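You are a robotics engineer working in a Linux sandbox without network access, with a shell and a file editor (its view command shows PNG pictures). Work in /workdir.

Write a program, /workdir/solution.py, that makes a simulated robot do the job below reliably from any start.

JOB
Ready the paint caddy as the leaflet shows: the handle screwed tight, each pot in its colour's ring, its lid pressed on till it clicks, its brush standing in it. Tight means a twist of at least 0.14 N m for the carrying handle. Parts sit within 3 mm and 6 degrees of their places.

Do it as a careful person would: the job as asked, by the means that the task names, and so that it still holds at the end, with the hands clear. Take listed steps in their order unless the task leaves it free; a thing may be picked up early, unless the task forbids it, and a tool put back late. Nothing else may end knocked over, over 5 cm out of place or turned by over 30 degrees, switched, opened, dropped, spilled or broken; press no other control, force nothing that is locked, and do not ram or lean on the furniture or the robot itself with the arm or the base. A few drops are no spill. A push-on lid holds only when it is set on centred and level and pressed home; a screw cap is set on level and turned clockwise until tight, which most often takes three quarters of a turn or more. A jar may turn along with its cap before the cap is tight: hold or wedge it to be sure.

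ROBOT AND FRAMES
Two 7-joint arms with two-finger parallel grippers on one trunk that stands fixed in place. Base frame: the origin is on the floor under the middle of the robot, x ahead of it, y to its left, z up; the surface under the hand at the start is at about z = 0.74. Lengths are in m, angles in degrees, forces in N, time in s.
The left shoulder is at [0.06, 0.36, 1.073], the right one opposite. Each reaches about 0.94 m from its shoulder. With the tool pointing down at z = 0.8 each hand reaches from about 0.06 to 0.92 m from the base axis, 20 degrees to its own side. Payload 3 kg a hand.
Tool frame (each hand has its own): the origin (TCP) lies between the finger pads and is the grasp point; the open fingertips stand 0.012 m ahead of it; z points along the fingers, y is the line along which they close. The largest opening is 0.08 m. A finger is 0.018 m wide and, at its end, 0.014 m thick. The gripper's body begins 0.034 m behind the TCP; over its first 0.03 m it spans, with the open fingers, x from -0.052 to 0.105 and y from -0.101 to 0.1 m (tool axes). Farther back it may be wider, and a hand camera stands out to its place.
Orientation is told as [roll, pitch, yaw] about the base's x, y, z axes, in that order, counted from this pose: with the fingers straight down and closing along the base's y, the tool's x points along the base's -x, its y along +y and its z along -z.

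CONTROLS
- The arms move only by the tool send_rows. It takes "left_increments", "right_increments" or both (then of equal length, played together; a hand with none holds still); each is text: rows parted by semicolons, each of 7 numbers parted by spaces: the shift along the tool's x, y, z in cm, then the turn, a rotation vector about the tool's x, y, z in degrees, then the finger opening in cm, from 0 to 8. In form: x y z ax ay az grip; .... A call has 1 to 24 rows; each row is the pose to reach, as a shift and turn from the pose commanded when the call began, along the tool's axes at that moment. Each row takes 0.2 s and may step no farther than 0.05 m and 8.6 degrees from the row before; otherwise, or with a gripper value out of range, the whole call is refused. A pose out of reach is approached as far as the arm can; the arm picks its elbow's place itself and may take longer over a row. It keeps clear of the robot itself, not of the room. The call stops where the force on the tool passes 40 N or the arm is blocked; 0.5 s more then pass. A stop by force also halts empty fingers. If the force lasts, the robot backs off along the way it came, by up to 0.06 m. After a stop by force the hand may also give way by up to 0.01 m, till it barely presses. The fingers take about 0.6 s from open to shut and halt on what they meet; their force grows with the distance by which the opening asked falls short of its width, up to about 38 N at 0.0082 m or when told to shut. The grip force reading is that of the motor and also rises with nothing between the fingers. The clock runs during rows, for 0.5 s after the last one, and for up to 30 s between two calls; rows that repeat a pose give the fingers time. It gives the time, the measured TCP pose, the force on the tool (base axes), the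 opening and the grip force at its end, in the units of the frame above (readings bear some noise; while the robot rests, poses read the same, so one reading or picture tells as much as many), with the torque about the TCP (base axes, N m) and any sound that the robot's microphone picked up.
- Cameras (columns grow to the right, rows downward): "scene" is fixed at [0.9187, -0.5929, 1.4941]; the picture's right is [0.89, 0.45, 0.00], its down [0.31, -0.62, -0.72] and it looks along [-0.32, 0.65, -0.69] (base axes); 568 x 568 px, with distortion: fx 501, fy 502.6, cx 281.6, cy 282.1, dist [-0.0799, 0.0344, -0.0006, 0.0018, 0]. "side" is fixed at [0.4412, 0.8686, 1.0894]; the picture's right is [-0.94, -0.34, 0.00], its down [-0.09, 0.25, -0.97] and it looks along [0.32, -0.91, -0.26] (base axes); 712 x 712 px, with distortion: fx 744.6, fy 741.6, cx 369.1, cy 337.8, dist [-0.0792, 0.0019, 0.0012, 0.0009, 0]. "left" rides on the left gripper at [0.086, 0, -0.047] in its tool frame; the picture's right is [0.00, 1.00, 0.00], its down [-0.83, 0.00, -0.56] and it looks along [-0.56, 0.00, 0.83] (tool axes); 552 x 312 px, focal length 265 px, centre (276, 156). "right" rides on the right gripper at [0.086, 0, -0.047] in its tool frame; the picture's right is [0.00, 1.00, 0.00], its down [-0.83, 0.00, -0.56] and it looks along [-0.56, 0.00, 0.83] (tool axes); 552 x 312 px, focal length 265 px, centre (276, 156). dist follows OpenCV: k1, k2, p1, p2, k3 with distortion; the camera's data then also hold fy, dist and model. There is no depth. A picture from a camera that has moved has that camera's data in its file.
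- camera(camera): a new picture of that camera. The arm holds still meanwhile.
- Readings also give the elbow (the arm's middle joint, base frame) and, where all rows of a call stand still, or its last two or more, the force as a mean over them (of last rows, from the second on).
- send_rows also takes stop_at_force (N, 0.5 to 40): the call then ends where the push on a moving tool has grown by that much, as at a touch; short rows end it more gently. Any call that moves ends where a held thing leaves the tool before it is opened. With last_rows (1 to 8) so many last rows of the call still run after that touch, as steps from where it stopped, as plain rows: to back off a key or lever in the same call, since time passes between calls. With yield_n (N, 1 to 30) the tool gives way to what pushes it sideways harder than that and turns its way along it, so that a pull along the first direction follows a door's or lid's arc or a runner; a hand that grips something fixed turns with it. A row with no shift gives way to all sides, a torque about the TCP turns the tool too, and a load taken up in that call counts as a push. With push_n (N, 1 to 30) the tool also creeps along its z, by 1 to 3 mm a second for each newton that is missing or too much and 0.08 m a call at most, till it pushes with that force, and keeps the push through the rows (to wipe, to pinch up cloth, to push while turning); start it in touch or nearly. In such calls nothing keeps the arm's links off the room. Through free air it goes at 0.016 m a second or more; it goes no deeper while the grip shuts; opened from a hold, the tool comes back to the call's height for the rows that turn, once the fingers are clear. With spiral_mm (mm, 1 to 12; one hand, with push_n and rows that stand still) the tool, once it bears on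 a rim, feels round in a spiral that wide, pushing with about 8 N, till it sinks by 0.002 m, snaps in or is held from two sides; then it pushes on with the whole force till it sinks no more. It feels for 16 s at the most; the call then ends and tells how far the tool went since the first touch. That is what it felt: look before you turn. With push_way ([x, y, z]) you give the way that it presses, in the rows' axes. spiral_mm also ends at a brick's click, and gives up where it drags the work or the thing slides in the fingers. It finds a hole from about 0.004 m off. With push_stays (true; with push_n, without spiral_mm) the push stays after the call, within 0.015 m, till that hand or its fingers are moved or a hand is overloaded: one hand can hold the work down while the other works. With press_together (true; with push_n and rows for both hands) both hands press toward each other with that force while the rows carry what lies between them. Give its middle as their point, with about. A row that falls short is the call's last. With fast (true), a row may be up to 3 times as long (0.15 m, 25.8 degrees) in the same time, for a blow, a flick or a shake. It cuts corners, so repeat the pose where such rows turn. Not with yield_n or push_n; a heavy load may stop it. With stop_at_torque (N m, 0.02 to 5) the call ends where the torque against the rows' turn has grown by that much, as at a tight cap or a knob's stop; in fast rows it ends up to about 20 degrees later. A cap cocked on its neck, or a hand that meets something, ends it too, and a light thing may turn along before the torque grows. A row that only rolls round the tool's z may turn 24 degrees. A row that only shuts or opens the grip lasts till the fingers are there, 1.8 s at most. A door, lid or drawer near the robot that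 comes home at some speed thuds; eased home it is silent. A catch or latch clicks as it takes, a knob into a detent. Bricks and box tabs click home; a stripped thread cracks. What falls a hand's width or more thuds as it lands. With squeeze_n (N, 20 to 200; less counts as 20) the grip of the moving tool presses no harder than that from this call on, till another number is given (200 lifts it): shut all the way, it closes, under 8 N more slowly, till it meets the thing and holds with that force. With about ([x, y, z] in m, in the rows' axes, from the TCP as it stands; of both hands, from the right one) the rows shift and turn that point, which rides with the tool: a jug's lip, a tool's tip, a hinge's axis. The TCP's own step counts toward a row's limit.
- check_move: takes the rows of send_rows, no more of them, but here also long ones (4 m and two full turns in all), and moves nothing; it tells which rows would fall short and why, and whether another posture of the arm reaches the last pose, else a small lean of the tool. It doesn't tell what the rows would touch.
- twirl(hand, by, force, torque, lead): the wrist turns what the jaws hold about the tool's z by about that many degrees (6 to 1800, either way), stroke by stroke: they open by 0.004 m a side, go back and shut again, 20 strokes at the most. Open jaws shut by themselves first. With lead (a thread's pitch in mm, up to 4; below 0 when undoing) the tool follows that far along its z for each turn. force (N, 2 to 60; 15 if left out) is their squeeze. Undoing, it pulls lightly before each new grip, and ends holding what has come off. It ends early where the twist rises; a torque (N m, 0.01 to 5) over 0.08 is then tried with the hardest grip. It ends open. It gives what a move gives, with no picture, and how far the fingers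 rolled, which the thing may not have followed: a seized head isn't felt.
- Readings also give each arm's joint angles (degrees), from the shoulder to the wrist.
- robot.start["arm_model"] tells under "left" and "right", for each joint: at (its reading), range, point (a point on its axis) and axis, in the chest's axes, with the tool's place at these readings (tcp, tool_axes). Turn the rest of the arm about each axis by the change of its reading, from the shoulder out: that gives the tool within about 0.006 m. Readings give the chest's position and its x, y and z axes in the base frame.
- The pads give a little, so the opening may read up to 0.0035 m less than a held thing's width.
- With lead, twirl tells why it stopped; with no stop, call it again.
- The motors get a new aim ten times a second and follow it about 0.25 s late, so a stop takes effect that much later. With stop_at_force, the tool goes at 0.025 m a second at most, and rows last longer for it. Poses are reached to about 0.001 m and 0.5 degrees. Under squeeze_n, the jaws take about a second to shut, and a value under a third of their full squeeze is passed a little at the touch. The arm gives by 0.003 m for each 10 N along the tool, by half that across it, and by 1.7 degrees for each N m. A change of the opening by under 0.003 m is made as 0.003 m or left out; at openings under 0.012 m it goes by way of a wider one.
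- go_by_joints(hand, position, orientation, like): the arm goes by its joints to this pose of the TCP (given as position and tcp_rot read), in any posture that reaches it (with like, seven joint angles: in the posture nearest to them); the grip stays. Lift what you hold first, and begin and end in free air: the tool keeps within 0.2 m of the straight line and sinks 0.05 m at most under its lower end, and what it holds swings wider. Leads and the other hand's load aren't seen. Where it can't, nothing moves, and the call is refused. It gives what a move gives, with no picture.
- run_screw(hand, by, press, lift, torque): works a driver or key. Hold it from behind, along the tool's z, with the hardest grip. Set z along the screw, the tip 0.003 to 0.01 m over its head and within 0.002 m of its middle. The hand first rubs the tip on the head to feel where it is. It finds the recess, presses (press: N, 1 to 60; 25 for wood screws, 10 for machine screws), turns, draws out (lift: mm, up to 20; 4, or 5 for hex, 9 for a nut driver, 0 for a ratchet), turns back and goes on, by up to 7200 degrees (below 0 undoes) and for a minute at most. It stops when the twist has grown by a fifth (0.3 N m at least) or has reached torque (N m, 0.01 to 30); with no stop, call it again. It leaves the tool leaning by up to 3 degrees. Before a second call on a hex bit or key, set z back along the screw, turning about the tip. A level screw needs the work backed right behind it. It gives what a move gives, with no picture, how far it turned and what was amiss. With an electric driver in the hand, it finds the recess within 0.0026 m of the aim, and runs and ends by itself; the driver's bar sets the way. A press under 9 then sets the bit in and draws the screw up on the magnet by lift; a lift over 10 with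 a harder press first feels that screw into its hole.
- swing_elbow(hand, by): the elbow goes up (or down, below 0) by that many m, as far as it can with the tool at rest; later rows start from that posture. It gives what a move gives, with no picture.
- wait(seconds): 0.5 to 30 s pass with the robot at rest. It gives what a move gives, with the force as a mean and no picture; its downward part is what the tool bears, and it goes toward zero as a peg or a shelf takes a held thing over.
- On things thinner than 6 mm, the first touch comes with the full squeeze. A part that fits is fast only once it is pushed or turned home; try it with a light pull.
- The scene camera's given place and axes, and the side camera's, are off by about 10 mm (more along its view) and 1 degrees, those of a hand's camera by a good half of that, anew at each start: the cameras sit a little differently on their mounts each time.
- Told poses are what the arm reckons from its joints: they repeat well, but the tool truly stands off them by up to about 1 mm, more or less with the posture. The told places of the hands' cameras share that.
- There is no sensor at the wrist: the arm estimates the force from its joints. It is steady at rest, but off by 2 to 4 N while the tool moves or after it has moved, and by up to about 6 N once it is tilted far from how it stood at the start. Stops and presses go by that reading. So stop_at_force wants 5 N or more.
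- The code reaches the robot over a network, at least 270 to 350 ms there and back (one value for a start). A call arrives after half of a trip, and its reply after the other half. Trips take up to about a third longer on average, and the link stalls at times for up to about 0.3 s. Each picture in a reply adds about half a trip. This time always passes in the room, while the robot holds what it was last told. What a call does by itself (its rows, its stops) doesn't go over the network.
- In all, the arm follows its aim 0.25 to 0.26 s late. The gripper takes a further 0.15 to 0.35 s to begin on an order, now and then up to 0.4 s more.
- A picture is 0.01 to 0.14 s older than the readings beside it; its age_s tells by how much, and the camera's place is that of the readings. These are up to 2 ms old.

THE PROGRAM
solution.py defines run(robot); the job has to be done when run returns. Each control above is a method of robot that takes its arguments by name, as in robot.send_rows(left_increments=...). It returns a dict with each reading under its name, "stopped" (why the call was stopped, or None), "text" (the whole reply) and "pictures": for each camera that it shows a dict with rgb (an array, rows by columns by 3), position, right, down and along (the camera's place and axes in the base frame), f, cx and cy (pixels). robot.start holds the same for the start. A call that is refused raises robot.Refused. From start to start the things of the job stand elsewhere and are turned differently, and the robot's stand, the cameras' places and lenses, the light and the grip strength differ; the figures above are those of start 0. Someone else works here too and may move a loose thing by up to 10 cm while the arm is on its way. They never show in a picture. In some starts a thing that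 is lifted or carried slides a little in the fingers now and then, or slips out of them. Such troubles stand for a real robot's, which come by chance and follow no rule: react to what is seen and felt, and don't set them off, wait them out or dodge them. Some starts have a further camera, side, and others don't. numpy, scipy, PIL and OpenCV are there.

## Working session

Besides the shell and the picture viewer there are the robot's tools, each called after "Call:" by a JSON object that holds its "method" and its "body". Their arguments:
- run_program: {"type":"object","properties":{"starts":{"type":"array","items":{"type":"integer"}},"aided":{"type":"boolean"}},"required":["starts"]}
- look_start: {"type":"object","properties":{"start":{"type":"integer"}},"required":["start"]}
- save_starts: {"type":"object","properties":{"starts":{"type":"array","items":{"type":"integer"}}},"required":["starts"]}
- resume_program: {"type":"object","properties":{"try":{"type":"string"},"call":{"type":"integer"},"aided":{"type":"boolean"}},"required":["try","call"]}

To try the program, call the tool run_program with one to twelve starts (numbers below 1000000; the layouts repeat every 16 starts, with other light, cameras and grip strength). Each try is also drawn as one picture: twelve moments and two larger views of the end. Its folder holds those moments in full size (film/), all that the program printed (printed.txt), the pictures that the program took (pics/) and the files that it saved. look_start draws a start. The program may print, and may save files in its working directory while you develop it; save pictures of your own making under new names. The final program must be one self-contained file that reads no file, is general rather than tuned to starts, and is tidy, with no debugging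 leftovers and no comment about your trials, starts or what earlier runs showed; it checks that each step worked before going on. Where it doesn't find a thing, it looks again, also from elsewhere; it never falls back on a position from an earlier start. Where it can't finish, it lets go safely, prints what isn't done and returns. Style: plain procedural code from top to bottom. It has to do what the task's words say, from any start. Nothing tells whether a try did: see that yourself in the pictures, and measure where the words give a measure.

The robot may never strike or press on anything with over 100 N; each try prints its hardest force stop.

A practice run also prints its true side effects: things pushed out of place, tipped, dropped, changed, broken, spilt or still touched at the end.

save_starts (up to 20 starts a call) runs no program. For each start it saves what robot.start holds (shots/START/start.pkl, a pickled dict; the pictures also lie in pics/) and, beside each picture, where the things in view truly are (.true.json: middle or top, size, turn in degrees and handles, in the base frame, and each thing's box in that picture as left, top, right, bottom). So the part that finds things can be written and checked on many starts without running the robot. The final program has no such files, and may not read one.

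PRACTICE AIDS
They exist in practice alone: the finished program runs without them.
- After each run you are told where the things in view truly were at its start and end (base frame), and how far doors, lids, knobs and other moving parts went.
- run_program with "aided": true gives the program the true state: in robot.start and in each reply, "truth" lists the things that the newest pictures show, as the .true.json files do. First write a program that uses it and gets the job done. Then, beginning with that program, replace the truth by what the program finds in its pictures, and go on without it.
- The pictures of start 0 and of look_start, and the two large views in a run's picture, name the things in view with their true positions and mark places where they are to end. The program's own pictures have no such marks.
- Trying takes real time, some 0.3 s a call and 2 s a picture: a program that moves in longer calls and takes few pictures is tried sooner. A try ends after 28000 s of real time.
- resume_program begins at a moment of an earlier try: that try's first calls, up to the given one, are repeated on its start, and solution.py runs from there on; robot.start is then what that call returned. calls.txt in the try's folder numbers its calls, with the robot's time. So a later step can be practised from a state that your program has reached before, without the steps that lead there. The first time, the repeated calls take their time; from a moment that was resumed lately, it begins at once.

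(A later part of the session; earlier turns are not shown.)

```bash
cd /workdir && cat dev/harness.py && grep -v "^  #" runs/012_start1/printed.txt | cut -c1-220 | head -200
```

```text
# ================= development harness =================
import pickle as _pk, time as _tm, traceback as _tb
_LOG = []; _W = {}; _N = [0]
_NAMES = {'pot': '%s paint pot', 'lid': '%s funnel lid', 'brush': 'stubby %s brush', 'handle': 'carrying handle%.0s'}
def _r(a, k=1000, d=1): return ' '.join('%.*f' % (d, v * k) for v in np.ravel(a))
class _Bot:
    def __init__(s, r): s.r = r; s.start = r.start; s.Refused = r.Refused
    def __getattr__(s, n):
        f = getattr(s.r, n)
        def g(**k):
            _N[0] += 1
            x = f(**k)
            y = dict(x)
            if x.get('pictures'):
                y['pictures'] = {c: dict(p, rgb=cv2.imencode('.png', p['rgb'])[1]) for c, p in x['pictures'].items()}
                if 'truth' in x: _W['truth'] = {t['name']: t for t in x['truth']}
            w = _W.get('w')
            _LOG.append((_N[0], n, k, y, _pk.dumps({a: b for a, b in w.items() if a != 'robot'}) if w and n == 'camera' else None))
            if n == 'send_rows':
                h = 'left' if 'left_increments' in k else 'right'
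                ex = [l for l in x['text'].split('\n') if not l.startswith(('left_', 'right_', 'chest', 'time_s')) and 'joints allow' not in l and 'as was asked' not in l]
                print('  #%d %s n=%d %s t=%.0f p=%s r=%s F=%s Tz=%.2f o=%.1f/%.0f%s %s' % (_N[0], h[0], k[h + '_increments'].count(';') + 1, ','.join('%s=%s' % (a[-6:], b) for a, b in k.items() if 'incr' not in a), x['time_s'], _r(x[h + '_position']), _r(x[h + '_tcp_rot'], 1), _r(x[h + '_force'], 1), x[h + '_wrist_torque'][2], x[h + '_opening'] * 1000, x[h + '_grip_force'], ' STOP' if x['stopped'] else '', ex or ''))
            elif n == 'check_move' and 'would fall short' in x['text']: print('  #%d check:' % _N[0], x['text'][:260].replace('\n', ' | '))
            elif n == 'camera': print('  #%d picture %s' % (_N[0], k['camera']))
            return x
        return g
def _tr(t):
    x = _W.get('truth', {}).get(_NAMES.get(t['kind'], '%s') % t['colour'])
    return '' if not x else ' | true %s tilt %s err %s' % (_r(x['centre'], d=0), x['tilt'], _r(along(t, HEIGHT[t['kind']] / 2) - x['centre']))
def _th(t): return '%s %s foot %s ax %s%s' % (t['colour'], t['kind'], _r(t['foot']), _r(t['axis'][:2], 57.3), _tr(t))
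def _wrap(name, after=None, before=None):
    f = globals()[name]
    def g(*a, **k):
        if before: before(*a, **k)
        t = _tm.time(); r = f(*a, **k)
        if after: after(r, _tm.time() - t, *a, **k)
        return r
    globals()[name] = g
_wrap('fit', lambda r, t, *a, **k: _W.update(fit=r))
_wrap('fit_part', None, lambda w, n: (_W.update(w=w), print('=====', n, 'real %.0f' % (_tm.time() - _W['t0']))))
_wrap('take_stock', lambda r, t, w, v: print('  stock %.1fs missing' % t, r, 'leaflet', w['fixtures'].get('leaflet', np.zeros((15, 3)))[14].round(3), *['\n     ' + _th(x) for x in w['things'].values() if not x.get('placed')]))
_wrap('calibrate', lambda r, t, w, h: print('  calibrated', h, _r(w['mount'][h]), 'stud', _r(block_frame(rings_of(w))[0]), 'share %.2f' % _W['fit'][0]))
_wrap('plan', lambda r, t, w, th: print('  plan %.1fs' % t, r[0], r[1].round(3), r[2] and _th(r[2])))
_wrap('see_again', lambda r, t, w, v, g, *a: print('  see', r, 'share %.2f n %d' % _W['fit'], _th(g[0]) if len(g) == 1 else 'stud %s yaw %.2f' % (_r(block_frame(g[:3])[0]), block_frame(g[:3])[1].as_rotvec(degrees=True)[2])))
_wrap('see_load', lambda r, t, w, v: print('  load share %.2f n %d' % _W['fit'], 'in hand', _r(w['load']['in_hand'][0]), 'slant %.1f y %.1f' % (np.degrees(np.arctan2(w['load']['in_hand'][1][0], -w['load']['in_hand'][1][2])), 57.3 * w['load']['in_hand'][1][1]), _th(w['load'])))
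_wrap('lower', lambda r, t, *a: print('  touched at %.1f' % (r * 1000)))
_wrap('put_home', lambda r, t, w, h, th: print('  PLACED', th['kind'], th['colour']))
_run = run
def run(robot):
    _W['t0'] = _tm.time()
    try: _run(_Bot(robot))
    except BaseException: _tb.print_exc(file=__import__('sys').stdout)
    finally:
        _pk.dump((robot.start, _LOG), open('log.pkl', 'wb')); print('real', round(_tm.time() - _W['t0']), 'calls', _N[0])
===== ('handle', 'brown') real 0
  stock 1.3s missing [] leaflet [0.865 0.14  0.74 ] 
     red ring foot 742.0 163.1 767.7 ax -0.0 -0.1 
     yellow ring foot 651.2 105.8 767.6 ax -0.0 -0.1 
     blue ring foot 647.0 213.1 767.7 ax -0.0 -0.1 
     brown handle foot 758.7 377.5 756.3 ax 0.5 -0.3 | true 763 369 819 tilt 0 err -3.5 8.1 12.8 
     red pot foot 685.0 497.0 743.1 ax -0.1 -0.0 | true 689 489 771 tilt 0 err -4.0 8.0 -0.4 
     yellow pot foot 611.5 401.3 741.4 ax -0.2 -0.1 | true 615 394 771 tilt 0 err -3.6 7.3 -2.1 
     blue pot foot 777.5 476.3 743.2 ax -0.0 0.0 | true 781 468 771 tilt 0 err -3.6 8.3 -0.3 
     red lid foot 700.2 -112.2 742.3 ax -0.0 0.0 | true 703 -120 755 tilt 0 err -2.8 7.8 -1.7 
     yellow lid foot 618.4 -80.3 741.8 ax -0.0 0.0 | true 621 -88 755 tilt 0 err -2.6 7.7 -2.2 
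     blue lid foot 790.4 -68.3 742.0 ax -0.0 0.0 | true 793 -77 755 tilt 0 err -2.6 8.7 -2.0 
     red brush foot 785.2 -169.4 741.9 ax -0.1 -0.1 | true 787 -177 811 tilt 0 err -1.9 7.5 -1.6 
     yellow brush foot 633.9 -176.9 744.1 ax -0.1 -0.1 | true 637 -185 811 tilt 0 err -3.2 8.0 0.6 
     blue brush foot 710.3 -173.8 742.0 ax -0.1 -0.0 | true 712 -181 811 tilt 0 err -1.8 7.2 -1.5
  calibrated right 2.4 -2.8 9.0 1.2 -14.6 -23.8 stud 681.2 153.9 770.2 share 1.00
brown handle: there is no free route for the hand
brown handle: there is no free route for the hand
brown handle: there is no free route for the hand
brown handle: there is no free route for the hand
brown handle: there is no free route for the hand
  stock 1.5s missing [] leaflet [0.865 0.14  0.74 ] 
     red ring foot 741.9 163.0 767.5 ax 0.0 -0.1 
     yellow ring foot 651.1 105.7 767.4 ax 0.0 -0.1 
     blue ring foot 646.9 213.0 767.6 ax 0.0 -0.1 
     brown handle foot 758.6 377.6 756.5 ax 0.4 -0.3 | true 763 369 819 tilt 0 err -3.9 8.1 13.0 
     red pot foot 684.7 497.0 743.5 ax -0.1 -0.0 | true 689 489 771 tilt 0 err -4.4 8.0 0.0 
     yellow pot foot 611.2 401.3 741.7 ax -0.2 0.0 | true 615 394 771 tilt 0 err -3.9 7.3 -1.8 
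     blue pot foot 777.0 476.3 743.5 ax -0.0 -0.0 | true 781 468 771 tilt 0 err -4.0 8.3 0.0 
     red lid foot 700.8 -112.4 741.6 ax -0.0 0.0 | true 703 -120 755 tilt 0 err -2.2 7.6 -2.4 
     yellow lid foot 618.7 -80.3 741.2 ax -0.0 0.0 | true 621 -88 755 tilt 0 err -2.3 7.7 -2.8 
     blue lid foot 790.9 -68.5 741.4 ax -0.0 0.0 | true 793 -77 755 tilt 0 err -2.1 8.5 -2.6 
     red brush foot 785.8 -169.7 741.5 ax -0.1 -0.0 | true 787 -177 811 tilt 0 err -1.3 7.2 -2.0 
     yellow brush foot 635.0 -177.9 742.7 ax -0.0 -0.1 | true 637 -185 811 tilt 0 err -2.0 7.0 -0.8 
     blue brush foot 710.8 -174.2 741.7 ax -0.1 0.0 | true 712 -181 811 tilt 0 err -1.3 6.8 -1.8
  calibrated left -5.7 2.6 0.1 -0.6 -2.2 -0.2 stud 681.2 153.7 770.3 share 1.00
  plan 0.4s left [   0.759    0.377    0.892    0.       0.    -130.   ] None
  see False share 0.26 n 120 brown handle foot 758.6 377.6 756.5 ax 0.4 -0.3 | true 763 369 819 tilt 0 err -3.9 8.1 13.0
brown handle: it is no longer where it was
  stock 1.3s missing [] leaflet [0.87 0.14 0.74] 
     red ring foot 743.7 156.9 770.3 ax 0.0 0.0 
     yellow ring foot 652.9 99.7 770.4 ax 0.0 0.0 
     blue ring foot 648.7 207.0 770.3 ax 0.0 0.0 
     brown handle foot 761.5 370.7 744.2 ax 0.1 0.0 | true 763 369 819 tilt 0 err -1.3 1.7 0.7 
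     red pot foot 687.6 490.6 743.7 ax -0.1 0.0 | true 689 489 771 tilt 0 err -1.4 1.6 0.2 
     yellow pot foot 614.0 394.8 742.1 ax -0.1 -0.0 | true 615 394 771 tilt 0 err -1.0 0.8 -1.4 
     blue pot foot 780.0 469.7 744.1 ax -0.0 0.0 | true 781 468 771 tilt 0 err -1.0 1.7 0.6 
     red lid foot 702.3 -118.9 744.1 ax -0.0 0.0 | true 703 -120 755 tilt 0 err -0.7 1.1 0.1 
     yellow lid foot 620.3 -86.4 744.1 ax -0.0 0.0 | true 621 -88 755 tilt 0 err -0.7 1.6 0.1 
     blue lid foot 792.7 -75.2 743.6 ax -0.0 0.0 | true 793 -77 755 tilt 0 err -0.3 1.8 -0.4 
     red brush foot 787.4 -176.1 743.8 ax -0.1 -0.1 | true 787 -177 811 tilt 0 err 0.3 0.8 0.3 
     yellow brush foot 636.3 -183.8 745.3 ax -0.1 -0.0 | true 637 -185 811 tilt 0 err -0.8 1.1 1.8 
     blue brush foot 712.4 -180.4 743.6 ax -0.1 0.0 | true 712 -181 811 tilt 0 err 0.3 0.6 0.1
  plan 0.4s left [  0.762   0.371   0.879   0.      0.    -90.   ] None
  see True share 0.62 n 124 brown handle foot 761.9 369.7 743.8 ax 0.1 0.1 | true 763 369 819 tilt 0 err -1.0 0.8 0.3
  load share 0.89 n 161 in hand 2.1 0.3 134.3 slant -0.1 y -0.2 brown handle foot 681.6 154.4 802.6 ax -0.2 -0.3 | true 683 154 877 tilt 0 err -1.7 0.0 1.1
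  see True share 1.00 n 188 stud 680.8 154.0 770.3 yaw 152.23
  touched at 0.6
  see True share 1.00 n 230 stud 681.1 153.6 770.3 yaw 152.15
  see True share 1.00 n 209 stud 681.3 154.5 770.7 yaw 151.88
  see True share 1.00 n 209 stud 681.3 154.7 770.7 yaw 151.88
  see True share 1.00 n 212 stud 681.2 154.4 770.7 yaw 151.83
  see True share 1.00 n 213 stud 682.1 154.9 770.6 yaw 151.46
brown handle: stopped in row 6 (left hand): the torque grew by the amount asked; the commanded pose is now the measured one
===== ('pot', 'red') real 799
  stock 0.7s missing [] leaflet [0.87 0.14 0.74] 
     red ring foot 745.2 157.6 770.1 ax 0.0 0.0 
     yellow ring foot 653.6 101.6 770.2 ax 0.0 0.0 
     blue ring foot 650.9 208.9 770.1 ax 0.0 0.0 
     brown handle foot 682.8 156.4 770.6 ax -0.1 -0.1 | true 684 154 846 tilt 0 err -1.3 2.2 0.1 
     red pot foot 687.6 490.6 744.0 ax -0.1 -0.0 | true 689 489 771 tilt 0 err -1.4 1.6 0.5 
     yellow pot foot 614.1 395.2 742.3 ax -0.1 0.0 | true 615 394 771 tilt 0 err -1.0 1.2 -1.2 
     blue pot foot 779.9 469.7 744.2 ax -0.0 0.0 | true 781 468 771 tilt 0 err -1.1 1.7 0.7 
     red lid foot 702.7 -118.7 743.9 ax -0.0 0.0 | true 703 -120 755 tilt 0 err -0.3 1.3 -0.1 
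     yellow lid foot 620.5 -86.2 744.2 ax -0.0 0.1 | true 621 -88 755 tilt 0 err -0.5 1.8 0.2 
     blue lid foot 792.7 -74.9 743.8 ax -0.0 0.0 | true 793 -77 755 tilt 0 err -0.3 2.1 -0.2 
     red brush foot 787.8 -175.9 743.7 ax -0.1 -0.1 | true 787 -177 811 tilt 0 err 0.7 1.0 0.2 
     yellow brush foot 636.9 -183.9 744.5 ax -0.0 -0.0 | true 637 -185 811 tilt 0 err -0.1 1.0 1.0 
     blue brush foot 712.7 -180.1 743.5 ax -0.1 -0.0 | true 712 -181 811 tilt 0 err 0.6 0.9 0.0
  plan 0.5s left [   0.688    0.491    0.788    0.     -20.    -150.   ] None
  see True share 0.96 n 144 red pot foot 686.9 489.1 743.9 ax 0.0 -0.1 | true 689 489 771 tilt 0 err -2.1 0.0 0.4
  load share 0.97 n 95 in hand 15.8 -0.1 40.7 slant -19.7 y 0.0 red pot foot 744.5 158.7 785.2 ax -0.0 0.7 | true 745 158 812 tilt 1 err -0.5 1.1 0.7
  see True share 1.00 n 186 stud 682.8 155.0 770.5 yaw 151.60
  load share 1.00 n 94 in hand 15.8 -0.1 40.6 slant -19.8 y 0.0 red pot foot 744.0 157.3 782.2 ax 0.8 0.1 | true 745 156 810 tilt 0 err -0.6 1.3 -0.3
  see True share 1.00 n 190 stud 682.7 155.1 770.3 yaw 151.57
  touched at -0.5
  see True share 0.91 n 65 red pot foot 745.1 157.2 752.2 ax 0.1 -0.3 | true 746 156 779 tilt 0 err -0.8 1.1 0.7
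  PLACED pot red
===== ('pot', 'yellow') real 876
  plan 0.5s left [  0.614   0.395   0.786   0.    -20.     40.   ] None
  see True share 0.97 n 143 yellow pot foot 613.9 394.3 744.0 ax -0.0 -0.0 | true 615 394 771 tilt 0 err -1.1 0.3 0.5
yellow pot: stopped in row 3 (left hand): the held thing left the tool; the commanded pose is now the measured one
  stock 1.4s missing [] leaflet [0.87 0.14 0.74] 
     red ring foot 744.0 157.1 771.5 ax 0.0 -0.0 
     yellow ring foot 652.4 101.1 771.5 ax 0.0 -0.0 
     blue ring foot 649.7 208.5 771.5 ax 0.0 -0.0 
     brown handle foot 683.0 156.4 771.0 ax -0.2 -0.1 | true 684 154 846 tilt 0 err -1.2 2.3 0.5 
     yellow pot foot 619.6 387.1 742.9 ax -0.1 -0.0 | true 621 386 771 tilt 0 err -1.4 1.1 -0.6 
     blue pot foot 780.2 469.8 744.5 ax -0.0 0.0 | true 781 468 771 tilt 0 err -0.9 1.8 1.0 
     red lid foot 703.0 -118.9 743.9 ax -0.0 0.0 | true 703 -120 755 tilt 0 err -0.0 1.1 -0.1 
     yellow lid foot 620.8 -86.5 743.9 ax -0.0 0.1 | true 621 -88 755 tilt 0 err -0.2 1.6 -0.1 
     blue lid foot 792.9 -74.9 744.0 ax -0.0 0.0 | true 793 -77 755 tilt 0 err -0.1 2.1 0.0 
     red brush foot 787.8 -175.9 744.0 ax -0.1 -0.0 | true 787 -177 811 tilt 0 err 0.6 1.1 0.5 
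     yellow brush foot 636.8 -183.7 745.3 ax -0.0 -0.0 | true 637 -185 811 tilt 0 err -0.2 1.2 1.8 
     blue brush foot 712.7 -180.2 744.4 ax -0.1 0.0 | true 712 -181 811 tilt 0 err 0.7 0.8 0.9
  plan 0.5s left [  0.62    0.387   0.787   0.    -20.     30.   ] None
  see True share 1.00 n 145 yellow pot foot 619.6 386.4 743.8 ax 0.0 -0.1 | true 621 386 771 tilt 0 err -1.4 0.3 0.3
  load share 0.94 n 96 in hand 15.2 0.1 41.5 slant -19.9 y -0.3 yellow pot foot 652.2 102.1 785.9 ax -0.3 -0.1 | true 653 102 813 tilt 0 err -1.0 0.1 0.4
  see True share 1.00 n 170 stud 682.2 154.9 770.6 yaw 151.43
  load share 0.95 n 96 in hand 15.2 0.2 41.6 slant -19.8 y -0.4 yellow pot foot 652.5 100.3 782.2 ax -0.3 -0.2 | true 654 99 810 tilt 0 err -1.6 1.1 -0.3
  see True share 1.00 n 165 stud 682.0 155.2 770.4 yaw 151.45
  touched at -0.4
  see True share 0.98 n 65 yellow pot foot 652.3 101.8 752.0 ax 0.3 -1.0 | true 654 100 779 tilt 0 err -1.5 1.4 0.5
  PLACED pot yellow
===== ('pot', 'blue') real 979
  plan 0.5s left [  0.78    0.47    0.788   0.    -20.    -10.   ] None
  see True share 0.94 n 142 blue pot foot 780.0 468.3 744.3 ax 0.1 -0.0 | true 781 468 771 tilt 0 err -1.0 0.3 0.8
  load share 0.86 n 96 in hand 13.2 -0.3 42.8 slant -17.7 y 0.2 blue pot foot 650.2 207.8 783.5 ax -2.6 0.7 | true 650 208 812 tilt 0 err -1.0 0.1 -1.0
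  see True share 0.94 n 169 stud 681.8 155.4 770.8 yaw 151.54
  load share 0.91 n 95 in hand 13.4 -0.2 42.7 slant -17.9 y 0.2 blue pot foot 650.0 208.4 782.7 ax -0.1 0.0 | true 651 208 811 tilt 2 err -1.0 0.4 -0.8
  see True share 0.95 n 164 stud 682.2 155.1 770.7 yaw 151.54
  touched at -0.9
  see True share 0.95 n 63 blue pot foot 649.9 208.4 752.0 ax -0.1 -0.4 | true 651 207 779 tilt 0 err -1.1 1.3 0.5
  PLACED pot blue
===== ('lid', 'red') real 1027
  plan 0.8s left [  0.703  -0.119   0.764   0.    -20.    -70.   ] None
  see True share 1.00 n 125 red lid foot 701.7 -119.2 745.1 ax 0.0 0.1 | true 703 -120 755 tilt 0 err -1.3 0.9 1.1
red lid: there is no free route for the hand
  load share 0.66 n 150 in hand 7.2 -0.1 20.1 slant -20.6 y 0.0 red lid foot 481.9 155.3 783.8 ax -0.0 -0.2 | true 483 154 795 tilt 0 err -1.1 1.3 -0.2
  touched at 0.1
  stock 1.1s missing [] leaflet [0.87 0.14 0.74] 
     red ring foot 744.1 157.2 770.9 ax 0.0 0.0 
     yellow ring foot 652.5 101.2 770.9 ax 0.0 0.0 
     blue ring foot 649.7 208.5 770.8 ax 0.0 0.0 
     brown handle foot 683.1 156.6 770.8 ax -0.1 -0.2 | true 684 154 846 tilt 0 err -1.1 2.3 0.3 
     red lid foot 961.4 189.4 767.2 ax -10.9 54.8 | true 483 154 751 tilt 0 err 476.3 46.0 18.6 
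     yellow lid foot 620.6 -86.2 744.3 ax -0.0 0.0 | true 621 -88 755 tilt 0 err -0.4 1.8 0.3 
     blue lid foot 792.9 -75.0 743.9 ax -0.0 0.0 | true 793 -77 755 tilt 0 err -0.1 2.0 -0.1 
     red brush foot 787.5 -176.0 744.2 ax -0.1 -0.0 | true 787 -177 811 tilt 0 err 0.4 1.0 0.7 
     yellow brush foot 636.7 -183.7 745.6 ax -0.0 -0.1 | true 637 -185 811 tilt 0 err -0.3 1.2 2.1 
     blue brush foot 712.6 -180.2 744.5 ax -0.1 -0.0 | true 712 -181 811 tilt 0 err 0.5 0.8 1.0
red lid: no hand can take it where it is
  stock 1.2s missing [] leaflet [0.87 0.14 0.74] 
     red ring foot 743.9 157.5 771.0 ax 0.0 0.0 
     yellow ring foot 652.3 101.4 771.0 ax 0.0 0.0 
     blue ring foot 649.6 208.8 771.0 ax 0.0 0.0 
     brown handle foot 682.8 156.6 771.0 ax -0.2 -0.2 | true 684 154 846 tilt 0 err -1.4 2.3 0.5 
     red lid foot 963.4 189.4 768.8 ax -14.6 54.8 | true 483 154 751 tilt 0 err 477.6 45.9 19.3 
     yellow lid foot 620.5 -86.5 744.2 ax -0.0 0.0 | true 621 -88 755 tilt 0 err -0.5 1.5 0.2 
     blue lid foot 792.4 -74.9 744.6 ax -0.0 0.0 | true 793 -77 755 tilt 0 err -0.6 2.1 0.6 
     red brush foot 787.2 -175.8 744.4 ax -0.1 -0.0 | true 787 -177 811 tilt 0 err 0.1 1.2 0.9 
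     yellow brush foot 636.6 -183.8 745.6 ax -0.0 -0.0 | true 637 -185 811 tilt 0 err -0.5 1.2 2.1 
     blue brush foot 712.3 -180.0 744.4 ax -0.1 -0.0 | true 712 -181 811 tilt 0 err 0.2 1.0 0.9
red lid: no hand can take it where it is
  stock 1.2s missing [] leaflet [0.87 0.14 0.74] 
     red ring foot 744.0 157.2 771.3 ax 0.0 0.0 
     yellow ring foot 652.4 101.2 771.4 ax 0.0 0.0 
     blue ring foot 649.7 208.6 771.3 ax 0.0 0.0 
     brown handle foot 682.9 156.4 771.2 ax -0.2 -0.2 | true 684 154 846 tilt 0 err -1.4 2.1 0.7 
     red lid foot 957.8 188.2 771.3 ax 9.7 56.4 | true 483 154 751 tilt 0 err 476.7 45.0 19.7 
     yellow lid foot 620.7 -86.4 744.1 ax -0.0 0.0 | true 621 -88 755 tilt 0 err -0.3 1.6 0.1 
     blue lid foot 792.9 -75.0 744.0 ax -0.0 0.0 | true 793 -77 755 tilt 0 err -0.1 2.0 -0.0 
     red brush foot 787.7 -176.2 744.3 ax -0.1 0.0 | true 787 -177 811 tilt 0 err 0.7 0.8 0.8 
     yellow brush foot 637.2 -184.2 745.0 ax -0.0 -0.1 | true 637 -185 811 tilt 0 err 0.1 0.8 1.5 
     blue brush foot 712.8 -180.4 744.4 ax -0.1 0.0 | true 712 -181 811 tilt 0 err 0.7 0.6 0.9
red lid: no hand can take it where it is
  stock 1.2s missing [] leaflet [0.87 0.14 0.74] 
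     red ring foot 743.9 157.2 770.9 ax 0.0 0.0 
     yellow ring foot 652.3 101.2 771.0 ax 0.0 0.0 
     blue ring foot 649.6 208.5 770.9 ax 0.0 0.0 
     brown handle foot 682.7 156.3 771.0 ax -0.1 -0.2 | true 684 154 846 tilt 0 err -1.5 2.1 0.5 
     red lid foot 959.0 188.2 770.6 ax 9.2 56.5 | true 483 154 751 tilt 0 err 477.7 45.0 19.3 
     yellow lid foot 620.5 -86.5 744.2 ax -0.0 0.0 | true 621 -88 755 tilt 0 err -0.5 1.5 0.2 
     blue lid foot 792.5 -75.0 744.4 ax -0.1 0.0 | true 793 -77 755 tilt 0 err -0.6 2.0 0.4 
     red brush foot 787.7 -176.1 744.4 ax -0.1 -0.0 | true 787 -177 811 tilt 0 err 0.6 0.8 0.9 
     yellow brush foot 636.7 -183.9 745.0 ax -0.0 -0.0 | true 637 -185 811 tilt 0 err -0.3 1.1 1.5 
     blue brush foot 712.7 -180.3 743.8 ax -0.1 -0.0 | true 712 -181 811 tilt 0 err 0.6 0.6 0.3
red lid: no hand can take it where it is
  stock 1.2s missing [] leaflet [0.87 0.14 0.74] 
     red ring foot 743.8 157.2 770.8 ax -0.0 0.0 
     yellow ring foot 652.1 101.3 770.8 ax -0.0 0.0 
     blue ring foot 649.6 208.6 770.8 ax -0.0 0.0 
     brown handle foot 682.7 156.5 771.0 ax -0.1 -0.2 | true 684 154 846 tilt 0 err -1.5 2.2 0.5 
     red lid foot 959.0 187.7 771.0 ax 8.4 56.5 | true 483 154 751 tilt 0 err 477.7 44.5 19.1 
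     yellow lid foot 620.6 -86.7 743.9 ax -0.0 0.0 | true 621 -88 755 tilt 0 err -0.4 1.3 -0.1 
     blue lid foot 792.8 -75.0 744.2 ax -0.0 0.0 | true 793 -77 755 tilt 0 err -0.2 2.0 0.2 
     red brush foot 787.9 -176.2 744.1 ax -0.1 -0.0 | true 787 -177 811 tilt 0 err 0.8 0.8 0.6 
     yellow brush foot 636.8 -184.0 745.1 ax -0.0 -0.0 | true 637 -185 811 tilt 0 err -0.2 1.0 1.6 
     blue brush foot 713.0 -180.5 743.3 ax -0.1 -0.0 | true 712 -181 811 tilt 0 err 0.9 0.5 -0.2
red lid: no hand can take it where it is
  stock 1.2s missing [] leaflet [0.87 0.14 0.74] 
     red ring foot 744.1 157.5 770.7 ax -0.0 0.0 
     yellow ring foot 652.4 101.5 770.7 ax -0.0 0.0 
     blue ring foot 649.8 208.9 770.7 ax -0.0 0.0 
     brown handle foot 682.9 156.5 771.1 ax -0.2 -0.2 | true 684 154 846 tilt 0 err -1.4 2.2 0.6 
     red lid foot 959.0 187.7 771.4 ax 7.8 56.5 | true 483 154 751 tilt 0 err 477.5 44.6 19.5 
     yellow lid foot 620.5 -86.4 744.8 ax -0.0 0.0 | true 621 -88 755 tilt 0 err -0.5 1.7 0.8 
     blue lid foot 792.5 -75.0 744.7 ax -0.0 0.0 | true 793 -77 755 tilt 0 err -0.5 2.0 0.7 
     red brush foot 787.4 -175.9 744.6 ax -0.1 -0.0 | true 787 -177 811 tilt 0 err 0.3 1.0 1.1 
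     yellow brush foot 636.9 -183.8 745.0 ax -0.0 -0.0 | true 637 -185 811 tilt 0 err -0.2 1.1 1.5 
```

```bash
cd /workdir && sed -n 1,75p runs/012_start1/printed.txt | grep "^  #" | cut -c1-420 | head -50
```

```text
  #2 r n=14  t=4 p=419.9 -680.3 1040.0 r=-0.1 0.1 -19.9 F=0.9 1.1 0.6 Tz=0.00 o=80.0/0 
  #4 l n=9  t=7 p=579.5 420.3 1050.4 r=0.0 0.0 0.0 F=1.0 1.1 -1.5 Tz=0.13 o=80.0/0 
  #5 picture left
  #7 l n=10  t=11 p=580.3 170.0 1050.1 r=0.0 0.0 0.0 F=0.0 -0.2 -1.9 Tz=-0.05 o=80.0/0 
  #8 picture left
  #10 l n=10  t=14 p=579.9 -60.1 1049.9 r=0.0 0.0 0.0 F=0.7 -0.2 -2.2 Tz=-0.03 o=80.0/0 
  #11 picture left
  #13 l n=21  t=22 p=419.4 680.5 1039.5 r=0.1 0.0 20.2 F=0.8 1.2 -1.8 Tz=0.08 o=80.0/0 
  #15 r n=24  t=28 p=629.9 116.4 954.0 r=-0.1 -10.4 39.7 F=-0.4 -0.7 0.5 Tz=0.02 o=80.0/0 
  #16 picture right
  #18 r n=14  t=33 p=673.1 164.4 871.0 r=0.0 -9.8 -29.9 F=-0.9 0.3 -0.3 Tz=0.06 o=80.0/0 
  #19 picture right
  #21 r n=15  t=38 p=659.6 143.8 896.2 r=-0.3 -9.9 40.1 F=-0.2 0.8 0.5 Tz=0.06 o=80.0/0 
  #22 picture right
  #24 r n=15  t=42 p=683.2 152.3 872.5 r=0.2 -10.3 109.8 F=-0.1 0.6 1.2 Tz=-0.01 o=80.0/0 
  #25 picture right
  #26 check: right hand would fall short: row 1, 2 (row 1: the arm is stretched; short by 0.032 m and 0.0 degrees; another posture of the arm reaches the last pose)
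  #27 check: right hand would fall short: row 1, 2 (row 1: the arm is stretched; short by 0.032 m and 0.0 degrees; another posture of the arm reaches the last pose)
  #28 check: right hand would fall short: row 1 (row 1: the arm is stretched; short by 0.032 m and 0.0 degrees; another posture of the arm reaches the last pose)
  #29 check: right hand would fall short: row 1 (row 1: the arm is stretched; short by 0.032 m and 0.0 degrees; another posture of the arm reaches the last pose)
  #30 check: right hand would fall short: row 1, 2 (row 1: the arm is stretched; short by 0.032 m and 0.0 degrees; another posture of the arm reaches the last pose)
  #31 check: right hand would fall short: row 1 (row 1: the arm is stretched; short by 0.032 m and 0.0 degrees; another posture of the arm reaches the last pose)
  #32 check: right hand would fall short: row 1 (row 1: the arm is stretched; short by 0.032 m and 0.0 degrees; another posture of the arm reaches the last pose)
  #33 check: right hand would fall short: row 1, 2 (row 1: the arm is stretched; short by 0.046 m and 0.0 degrees; another posture of the arm reaches the last pose)
  #34 check: right hand would fall short: row 1, 2 (row 1: the arm is stretched; short by 0.046 m and 0.0 degrees; another posture of the arm reaches the last pose)
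  #35 check: right hand would fall short: row 1 (row 1: the arm is stretched; short by 0.032 m and 0.0 degrees; another posture of the arm reaches the last pose)
  #36 check: right hand would fall short: row 1 (row 1: the arm is stretched; short by 0.046 m and 0.0 degrees; another posture of the arm reaches the last pose)
  #37 check: right hand would fall short: row 1 (row 1: the arm is stretched; short by 0.046 m and 0.0 degrees; another posture of the arm reaches the last pose)
  #38 check: right hand would fall short: row 1 (row 1: the arm is stretched; short by 0.032 m and 0.0 degrees; another posture of the arm reaches the last pose)
  #39 check: right hand would fall short: row 1, 2 (row 1: the arm is stretched; short by 0.046 m and 0.0 degrees; another posture of the arm reaches the last pose)
  #40 check: right hand would fall short: row 1 (row 1: the arm is stretched; short by 0.046 m and 0.0 degrees; another posture of the arm reaches the last pose)
  #41 check: right hand would fall short: row 1 (row 1: the arm is stretched; short by 0.046 m and 0.0 degrees; another posture of the arm reaches the last pose)
  #42 check: right hand would fall short: row 1, 2 (row 1: the arm is stretched; short by 0.059 m and 0.0 degrees; another posture of the arm reaches the last pose)
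  #43 check: right hand would fall short: row 1, 2 (row 1: the arm is stretched; short by 0.059 m and 0.0 degrees; another posture of the arm reaches the last pose)
  #44 check: right hand would fall short: row 1 (row 1: the arm is stretched; short by 0.046 m and 0.0 degrees; another posture of the arm reaches the last pose)
  #45 check: right hand would fall short: row 1, 2 (row 1: the arm is stretched; short by 0.059 m and 0.0 degrees; another posture of the arm reaches the last pose)
  #46 check: right hand would fall short: row 1, 2 (row 1: the arm is stretched; short by 0.059 m and 0.0 degrees; another posture of the arm reaches the last pose)
  #47 check: right hand would fall short: row 1 (row 1: the arm is stretched; short by 0.046 m and 0.0 degrees; another posture of the arm reaches the last pose)
  #48 check: right hand would fall short: row 1, 2 (row 1: the arm is stretched; short by 0.059 m and 0.0 degrees; another posture of the arm reaches the last pose)
  #49 check: right hand would fall short: row 1 (row 1: the arm is stretched; short by 0.059 m and 0.0 degrees; another posture of the arm reaches the last pose)
  #50 check: right hand would fall short: row 1 (row 1: the arm is stretched; short by 0.059 m and 0.0 degrees; another posture of the arm reaches the last pose)
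  #51 check: right hand would fall short: row 1, 2 (row 1: the arm is stretched; short by 0.059 m and 0.0 degrees; another posture of the arm reaches the last pose)
  #52 check: right hand would fall short: row 1, 2 (row 1: the arm is stretched; short by 0.077 m and 0.0 degrees; another posture of the arm reaches the last pose)
  #53 check: right hand would fall short: row 1, 2 (row 1: the arm is stretched; short by 0.077 m and 0.0 degrees; another posture of the arm reaches the last pose)
  #54 check: right hand would fall short: row 1, 2 (row 1: the arm is stretched; short by 0.077 m and 0.0 degrees; another posture of the arm reaches the last pose)
  #55 check: right hand would fall short: row 1, 2 (row 1: the arm is stretched; short by 0.077 m and 0.0 degrees; another posture of the arm reaches the last pose)
  #56 check: right hand would fall short: row 1 (row 1: the arm is stretched; short by 0.059 m and 0.0 degrees; another posture of the arm reaches the last pose)
  #57 check: right hand would fall short: row 1, 2 (row 1: the arm is stretched; short by 0.077 m and 0.0 degrees; another posture of the arm reaches the last pose)
  #58 check: right hand would fall short: row 1 (row 1: the arm is stretched; short by 0.077 m and 0.0 degrees; another posture of the arm reaches the last pose)
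  #59 check: right hand would fall short: row 1 (row 1: the arm is stretched; short by 0.077 m and 0.0 degrees; another posture of the arm reaches the last pose)
```

```bash
cd /workdir && awk '/===== \(.lid., .red.\)/{f=1} f{print; n++} n>32{exit}' runs/012_start1/printed.txt | cut -c1-380
```

```text
===== ('lid', 'red') real 1027
  plan 0.8s left [  0.703  -0.119   0.764   0.    -20.    -70.   ] None
  #609 l n=17  t=522 p=703.3 -118.6 820.4 r=0.2 -19.9 -70.2 F=0.5 0.6 -0.1 Tz=0.15 o=72.6/0 
  #610 picture left
  see True share 1.00 n 125 red lid foot 701.7 -119.2 745.1 ax 0.0 0.1 | true 703 -120 755 tilt 0 err -1.3 0.9 1.1
  #611 l n=1  t=523 p=702.6 -119.3 803.9 r=-0.2 -20.1 -70.0 F=0.4 1.3 0.3 Tz=0.06 o=72.6/0 
  #612 l n=2 _force=8 t=526 p=702.9 -119.4 764.0 r=-0.2 -20.1 -70.0 F=1.0 -0.6 -1.3 Tz=0.07 o=72.6/0 
  #613 l n=1 eeze_n=200 t=528 p=702.9 -119.4 764.1 r=0.0 -19.9 -69.8 F=1.1 -0.7 -1.0 Tz=0.07 o=54.1/28 
  #614 l n=3  t=529 p=702.2 -119.7 808.8 r=0.0 -19.9 -69.8 F=1.6 0.6 -1.1 Tz=-0.23 o=54.1/28 
red lid: there is no free route for the hand
  #616 l n=22  t=536 p=483.1 155.5 803.6 r=0.1 -20.0 -110.0 F=0.7 1.0 -0.5 Tz=-0.07 o=54.1/28 
  #617 picture left
  load share 0.66 n 150 in hand 7.2 -0.1 20.1 slant -20.6 y 0.0 red lid foot 481.9 155.3 783.8 ax -0.0 -0.2 | true 483 154 795 tilt 0 err -1.1 1.3 -0.2
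  #618 l n=2  t=537 p=483.0 154.8 780.0 r=0.0 -20.5 -110.0 F=0.3 0.7 -0.3 Tz=0.05 o=54.1/28 
  #619 l n=9 _force=6 t=540 p=483.6 154.7 760.2 r=0.0 -20.4 -110.0 F=-0.5 1.9 0.3 Tz=0.01 o=54.1/28 STOP 
  touched at 0.1
  #620 l n=1  t=541 p=483.6 154.7 760.2 r=0.0 -20.4 -110.0 F=-0.6 1.8 0.1 Tz=0.01 o=67.3/0 
  #621 l n=3  t=543 p=482.9 156.0 815.2 r=0.0 -20.4 -110.0 F=1.1 0.2 -1.0 Tz=0.16 o=67.3/0 
  #623 l n=23  t=549 p=579.6 420.5 1049.3 r=-0.5 -0.1 -0.1 F=1.6 0.9 -1.8 Tz=0.08 o=67.3/0 
  #624 picture left
  #626 l n=10  t=552 p=580.2 169.5 1049.3 r=0.1 0.0 0.0 F=2.2 0.4 -1.9 Tz=0.03 o=67.3/0 
  #627 picture left
  #629 l n=10  t=556 p=580.8 -60.2 1049.5 r=0.1 0.0 0.0 F=0.8 -0.2 -1.8 Tz=0.03 o=67.3/0 
  #630 picture left
  stock 1.1s missing [] leaflet [0.87 0.14 0.74] 
     red ring foot 744.1 157.2 770.9 ax 0.0 0.0 
     yellow ring foot 652.5 101.2 770.9 ax 0.0 0.0 
     blue ring foot 649.7 208.5 770.8 ax 0.0 0.0 
     brown handle foot 683.1 156.6 770.8 ax -0.1 -0.2 | true 684 154 846 tilt 0 err -1.1 2.3 0.3 
     red lid foot 961.4 189.4 767.2 ax -10.9 54.8 | true 483 154 751 tilt 0 err 476.3 46.0 18.6 
     yellow lid foot 620.6 -86.2 744.3 ax -0.0 0.0 | true 621 -88 755 tilt 0 err -0.4 1.8 0.3 
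     blue lid foot 792.9 -75.0 743.9 ax -0.0 0.0 | true 793 -77 755 tilt 0 err -0.1 2.0 -0.1 
     red brush foot 787.5 -176.0 744.2 ax -0.1 -0.0 | true 787 -177 811 tilt 0 err 0.4 1.0 0.7 
```

```bash
cd /workdir && awk '/===== \(.lid., .yellow.\)/{f=1} f{print}' runs/012_start1/printed.txt | grep -v "^  #" | cut -c1-200 | head -60; awk '/touched at 0.6/{f=1} f{print; n++} n>62{exit}' runs/012_start1/printed.txt | cut -c1-150 | grep -v picture | tail -32
```

```text
===== ('lid', 'yellow') real 1222
  stock 1.1s missing [] leaflet [0.87 0.14 0.74] 
     red ring foot 744.0 157.4 770.5 ax 0.0 -0.0 
     yellow ring foot 652.4 101.3 770.5 ax 0.0 -0.0 
     blue ring foot 649.7 208.7 770.6 ax 0.0 -0.0 
     brown handle foot 682.9 156.5 770.6 ax -0.2 -0.2 | true 684 154 846 tilt 0 err -1.3 2.3 0.1 
     red lid foot 957.8 187.8 771.4 ax 8.3 56.6 | true 483 154 751 tilt 0 err 476.4 44.6 19.6 
     yellow lid foot 620.4 -86.3 744.0 ax -0.0 0.1 | true 621 -88 755 tilt 0 err -0.6 1.7 0.0 
     blue lid foot 792.6 -75.0 744.0 ax -0.0 -0.0 | true 793 -77 755 tilt 0 err -0.4 2.0 0.0 
     red brush foot 787.7 -176.1 744.0 ax -0.1 -0.0 | true 787 -177 811 tilt 0 err 0.6 0.9 0.5 
     yellow brush foot 636.5 -183.7 745.4 ax -0.0 -0.0 | true 637 -185 811 tilt 0 err -0.5 1.3 1.9 
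     blue brush foot 712.6 -180.3 743.9 ax -0.1 0.0 | true 712 -181 811 tilt 0 err 0.5 0.8 0.4
  plan 1.0s left [  0.62   -0.086   0.764   0.    -20.    -10.   ] None
  see True share 1.00 n 126 yellow lid foot 619.3 -86.9 744.6 ax -0.0 -0.0 | true 621 -88 755 tilt 0 err -1.7 1.1 0.6
  load share 0.69 n 150 in hand 7.5 -0.0 19.4 slant -20.4 y -0.2 yellow lid foot 651.5 101.7 826.6 ax 0.1 -0.3 | true 654 101 838 tilt 0 err -2.5 0.7 -0.4
  see True share 0.92 n 167 stud 681.6 154.9 770.9 yaw 151.50
  see True share 0.89 n 36 yellow pot foot 651.9 101.3 752.4 ax 0.4 -0.9 | true 654 100 779 tilt 0 err -1.9 0.9 0.9
  touched at 0.5
  see True share 0.98 n 86 yellow lid foot 652.3 100.5 799.9 ax 0.3 -0.0 | true 654 100 810 tilt 0 err -1.7 0.5 0.9
  PLACED lid yellow
===== ('lid', 'blue') real 1304
  plan 0.9s right [  0.793  -0.075   0.764   0.    -20.    -30.   ] None
  see True share 0.86 n 134 blue lid foot 791.6 -75.1 744.6 ax -0.0 -0.1 | true 793 -77 755 tilt 0 err -1.4 1.9 0.6
  load share 0.70 n 89 in hand 6.8 0.1 19.0 slant -20.2 y 0.1 blue lid foot 648.5 209.5 825.6 ax -0.2 -0.2 | true 650 208 837 tilt 0 err -1.5 1.5 -0.4
  see True share 0.91 n 174 stud 682.4 155.9 770.5 yaw 151.49
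  see True share 0.93 n 43 blue pot foot 650.1 209.0 751.8 ax 0.0 -0.3 | true 651 207 779 tilt 0 err -0.9 1.8 0.3
  load share 0.66 n 88 in hand 6.9 0.1 19.0 slant -20.4 y 0.1 blue lid foot 650.1 208.0 825.1 ax -0.1 0.5 | true 652 207 836 tilt 1 err -2.0 1.1 0.1
  see True share 0.94 n 177 stud 682.2 155.7 770.7 yaw 151.47
  see True share 0.91 n 45 blue pot foot 649.9 208.7 752.2 ax 0.0 -0.3 | true 651 207 779 tilt 0 err -1.1 1.5 0.7
  touched at 0.4
  see True share 0.89 n 94 blue lid foot 650.2 208.5 799.7 ax 0.6 0.0 | true 652 207 810 tilt 0 err -1.7 1.5 0.7
  PLACED lid blue
===== ('brush', 'yellow') real 1392
  plan 0.4s left [  0.636  -0.184   0.865   0.    -20.     20.   ] None
yellow brush: there is no free route for the hand
  stock 1.1s missing [] leaflet [0.87 0.14 0.74] 
     red ring foot 743.9 157.2 770.9 ax 0.0 -0.0 
     yellow ring foot 652.4 101.1 771.0 ax 0.0 -0.0 
     blue ring foot 649.5 208.4 771.0 ax 0.0 -0.0 
     brown handle foot 683.1 157.0 770.9 ax -0.3 -0.5 | true 684 155 846 tilt 0 err -1.3 1.4 0.4 
     red lid foot 957.7 187.4 771.3 ax 7.9 56.5 | true 483 154 751 tilt 0 err 476.2 44.3 19.2 
     red brush foot 787.4 -175.8 744.3 ax -0.1 -0.0 | true 787 -177 811 tilt 0 err 0.3 1.1 0.8 
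     yellow brush foot 636.0 -183.2 745.9 ax -0.0 -0.0 | true 637 -185 811 tilt 0 err -1.0 1.8 2.4 
     blue brush foot 712.4 -180.1 743.7 ax -0.1 -0.0 | true 712 -181 811 tilt 0 err 0.4 0.9 0.2
  plan 0.4s left [  0.636  -0.183   0.866   0.    -20.     20.   ] None
  see True share 0.99 n 99 yellow brush foot 636.4 -184.0 745.2 ax -0.6 -0.4 | true 637 -185 811 tilt 0 err -1.3 0.6 1.7
  load share 0.90 n 124 in hand 43.0 0.3 110.5 slant -21.9 y -0.2 yellow brush foot 649.8 100.5 834.0 ax 2.0 0.3 | true 654 101 900 tilt 1 err -1.8 -0.1 1.4
  see True share 0.92 n 137 stud 682.3 155.5 770.7 yaw 151.58
  see True share 0.82 n 45 yellow lid foot 653.3 101.1 799.8 ax 0.3 -0.0 | true 654 100 810 tilt 0 err -0.6 1.0 0.8
  load share 0.90 n 124 in hand 43.3 0.3 110.3 slant -22.2 y -0.2 yellow brush foot 653.0 100.6 831.9 ax 0.2 0.1 | true 655 101 897 tilt 2 err -1.7 -0.3 2.4
  see True share 0.88 n 153 stud 682.2 155.2 771.0 yaw 151.57
  see True share 0.81 n 58 yellow lid foot 653.2 100.8 800.2 ax 0.3 -0.0 | true 654 100 810 tilt 0 err -0.7 0.8 1.2
  touched at 57.0
  touched at 57.1
  touched at 30.1
  touched at 2.1
  see True share 1.00 n 47 yellow brush foot 652.5 100.8 756.6 ax -0.1 -0.2 | true 654 100 823 tilt 0 err -1.6 0.6 1.1
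  PLACED brush yellow
===== ('brush', 'blue') real 1494
  plan 0.3s left [  0.712  -0.18    0.864   0.    -30.    -70.   ] None
  #506 l n=14  t=334 p=682.6 154.2 907.3 r=0.2 0.3 70.3 F=1.9 1.1 -0.8 Tz=-0.02 o=50.2/0 
  #507 l n=1 eeze_n=25 t=336 p=682.5 153.9 907.2 r=0.2 0.3 69.9 F=1.9 0.7 -0.6 Tz=-0.02 o=33.1/24 
  #508 l n=1  t=337 p=682.6 153.8 907.2 r=0.3 0.3 70.0 F=0.3 1.3 4.9 Tz=-0.01 o=33.1/24 
  #509 l n=22 torque=0.25 t=345 p=683.4 154.0 906.2 r=0.2 0.6 177.9 F=0.7 2.1 4.7 Tz=0.17 o=33.1/24 
  #510 l n=1  t=346 p=683.1 154.2 906.2 r=0.2 0.6 177.9 F=4.1 -0.1 -1.3 Tz=0.09 o=33.1/24 
  #511 l n=1  t=348 p=682.3 153.4 906.2 r=0.2 0.5 177.9 F=1.5 0.6 -1.5 Tz=-0.04 o=50.0/0 
  see True share 1.00 n 212 stud 681.2 154.4 770.7 yaw 151.83
  #513 l n=1  t=349 p=683.2 154.2 905.9 r=0.0 0.1 177.9 F=1.6 1.1 -1.2 Tz=0.10 o=50.0/0 
  #514 l n=14  t=353 p=683.9 154.9 906.3 r=0.5 0.4 70.6 F=2.3 0.9 -1.9 Tz=-0.13 o=50.0/0 
  #515 l n=1 eeze_n=25 t=355 p=682.7 154.9 906.2 r=0.3 0.5 70.2 F=1.8 1.4 -1.5 Tz=0.11 o=32.9/24 
  #516 l n=1  t=356 p=682.8 154.8 906.2 r=0.3 0.5 70.2 F=0.6 1.8 3.9 Tz=0.10 o=32.9/23 
  #517 l n=22 torque=0.25 t=361 p=682.5 154.4 905.1 r=0.3 0.7 178.1 F=-2.4 1.0 2.5 Tz=0.16 o=32.7/24 
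  #518 l n=1  t=363 p=683.1 154.1 905.5 r=0.2 0.6 178.1 F=0.6 2.7 -1.9 Tz=0.02 o=32.7/23 
  #519 l n=1  t=365 p=683.3 154.4 906.1 r=0.2 0.7 178.1 F=0.1 1.7 -1.4 Tz=-0.04 o=49.8/0 
  see True share 1.00 n 213 stud 682.1 154.9 770.6 yaw 151.46
  #521 l n=1  t=366 p=682.8 154.4 905.0 r=-0.2 -0.1 178.1 F=0.4 1.9 -0.9 Tz=0.07 o=49.8/0 
  #522 l n=14  t=370 p=683.3 154.8 904.9 r=-0.3 0.0 70.5 F=1.8 0.2 -0.9 Tz=-0.04 o=49.8/0 
  #523 l n=1 eeze_n=25 t=372 p=683.3 154.5 905.4 r=-0.4 0.0 70.1 F=1.6 0.6 -0.6 Tz=-0.03 o=33.3/24 
  #524 l n=1  t=373 p=683.3 154.4 905.4 r=-0.3 -0.1 70.1 F=0.1 1.2 4.8 Tz=-0.03 o=33.3/24 
  #525 l n=22 torque=0.25 t=376 p=683.2 154.6 905.2 r=-0.4 0.0 24.5 F=0.7 1.8 -1.5 Tz=-0.04 o=33.3/24 STOP ['stopped in row 6 (left hand): the torque 
brown handle: stopped in row 6 (left hand): the torque grew by the amount asked; the commanded pose is now the measured one
  #526 l n=1  t=377 p=683.1 154.5 905.2 r=-0.4 0.0 24.4 F=1.0 1.5 -1.7 Tz=-0.07 o=45.2/0 
  #527 l n=3  t=379 p=683.6 154.4 955.1 r=-0.4 -0.1 24.4 F=1.1 1.2 -1.6 Tz=0.22 o=45.2/0 
===== ('pot', 'red') real 799
  #529 l n=13  t=383 p=580.3 420.4 1050.5 r=-0.1 0.3 0.0 F=1.9 0.2 -2.2 Tz=-0.06 o=45.2/0 
  #532 l n=10  t=386 p=580.4 169.2 1049.8 r=0.1 0.0 -0.2 F=1.3 0.6 -1.4 Tz=0.07 o=45.2/0 
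  #535 l n=10  t=390 p=580.3 -59.8 1050.0 r=0.1 -0.3 0.0 F=-0.1 2.0 -1.9 Tz=-0.13 o=45.2/0 
  stock 0.7s missing [] leaflet [0.87 0.14 0.74] 
     red ring foot 745.2 157.6 770.1 ax 0.0 0.0 
     yellow ring foot 653.6 101.6 770.2 ax 0.0 0.0 
     blue ring foot 650.9 208.9 770.1 ax 0.0 0.0 
     brown handle foot 682.8 156.4 770.6 ax -0.1 -0.1 | true 684 154 846 tilt 0 err -1.3 2.2 0.1 
```

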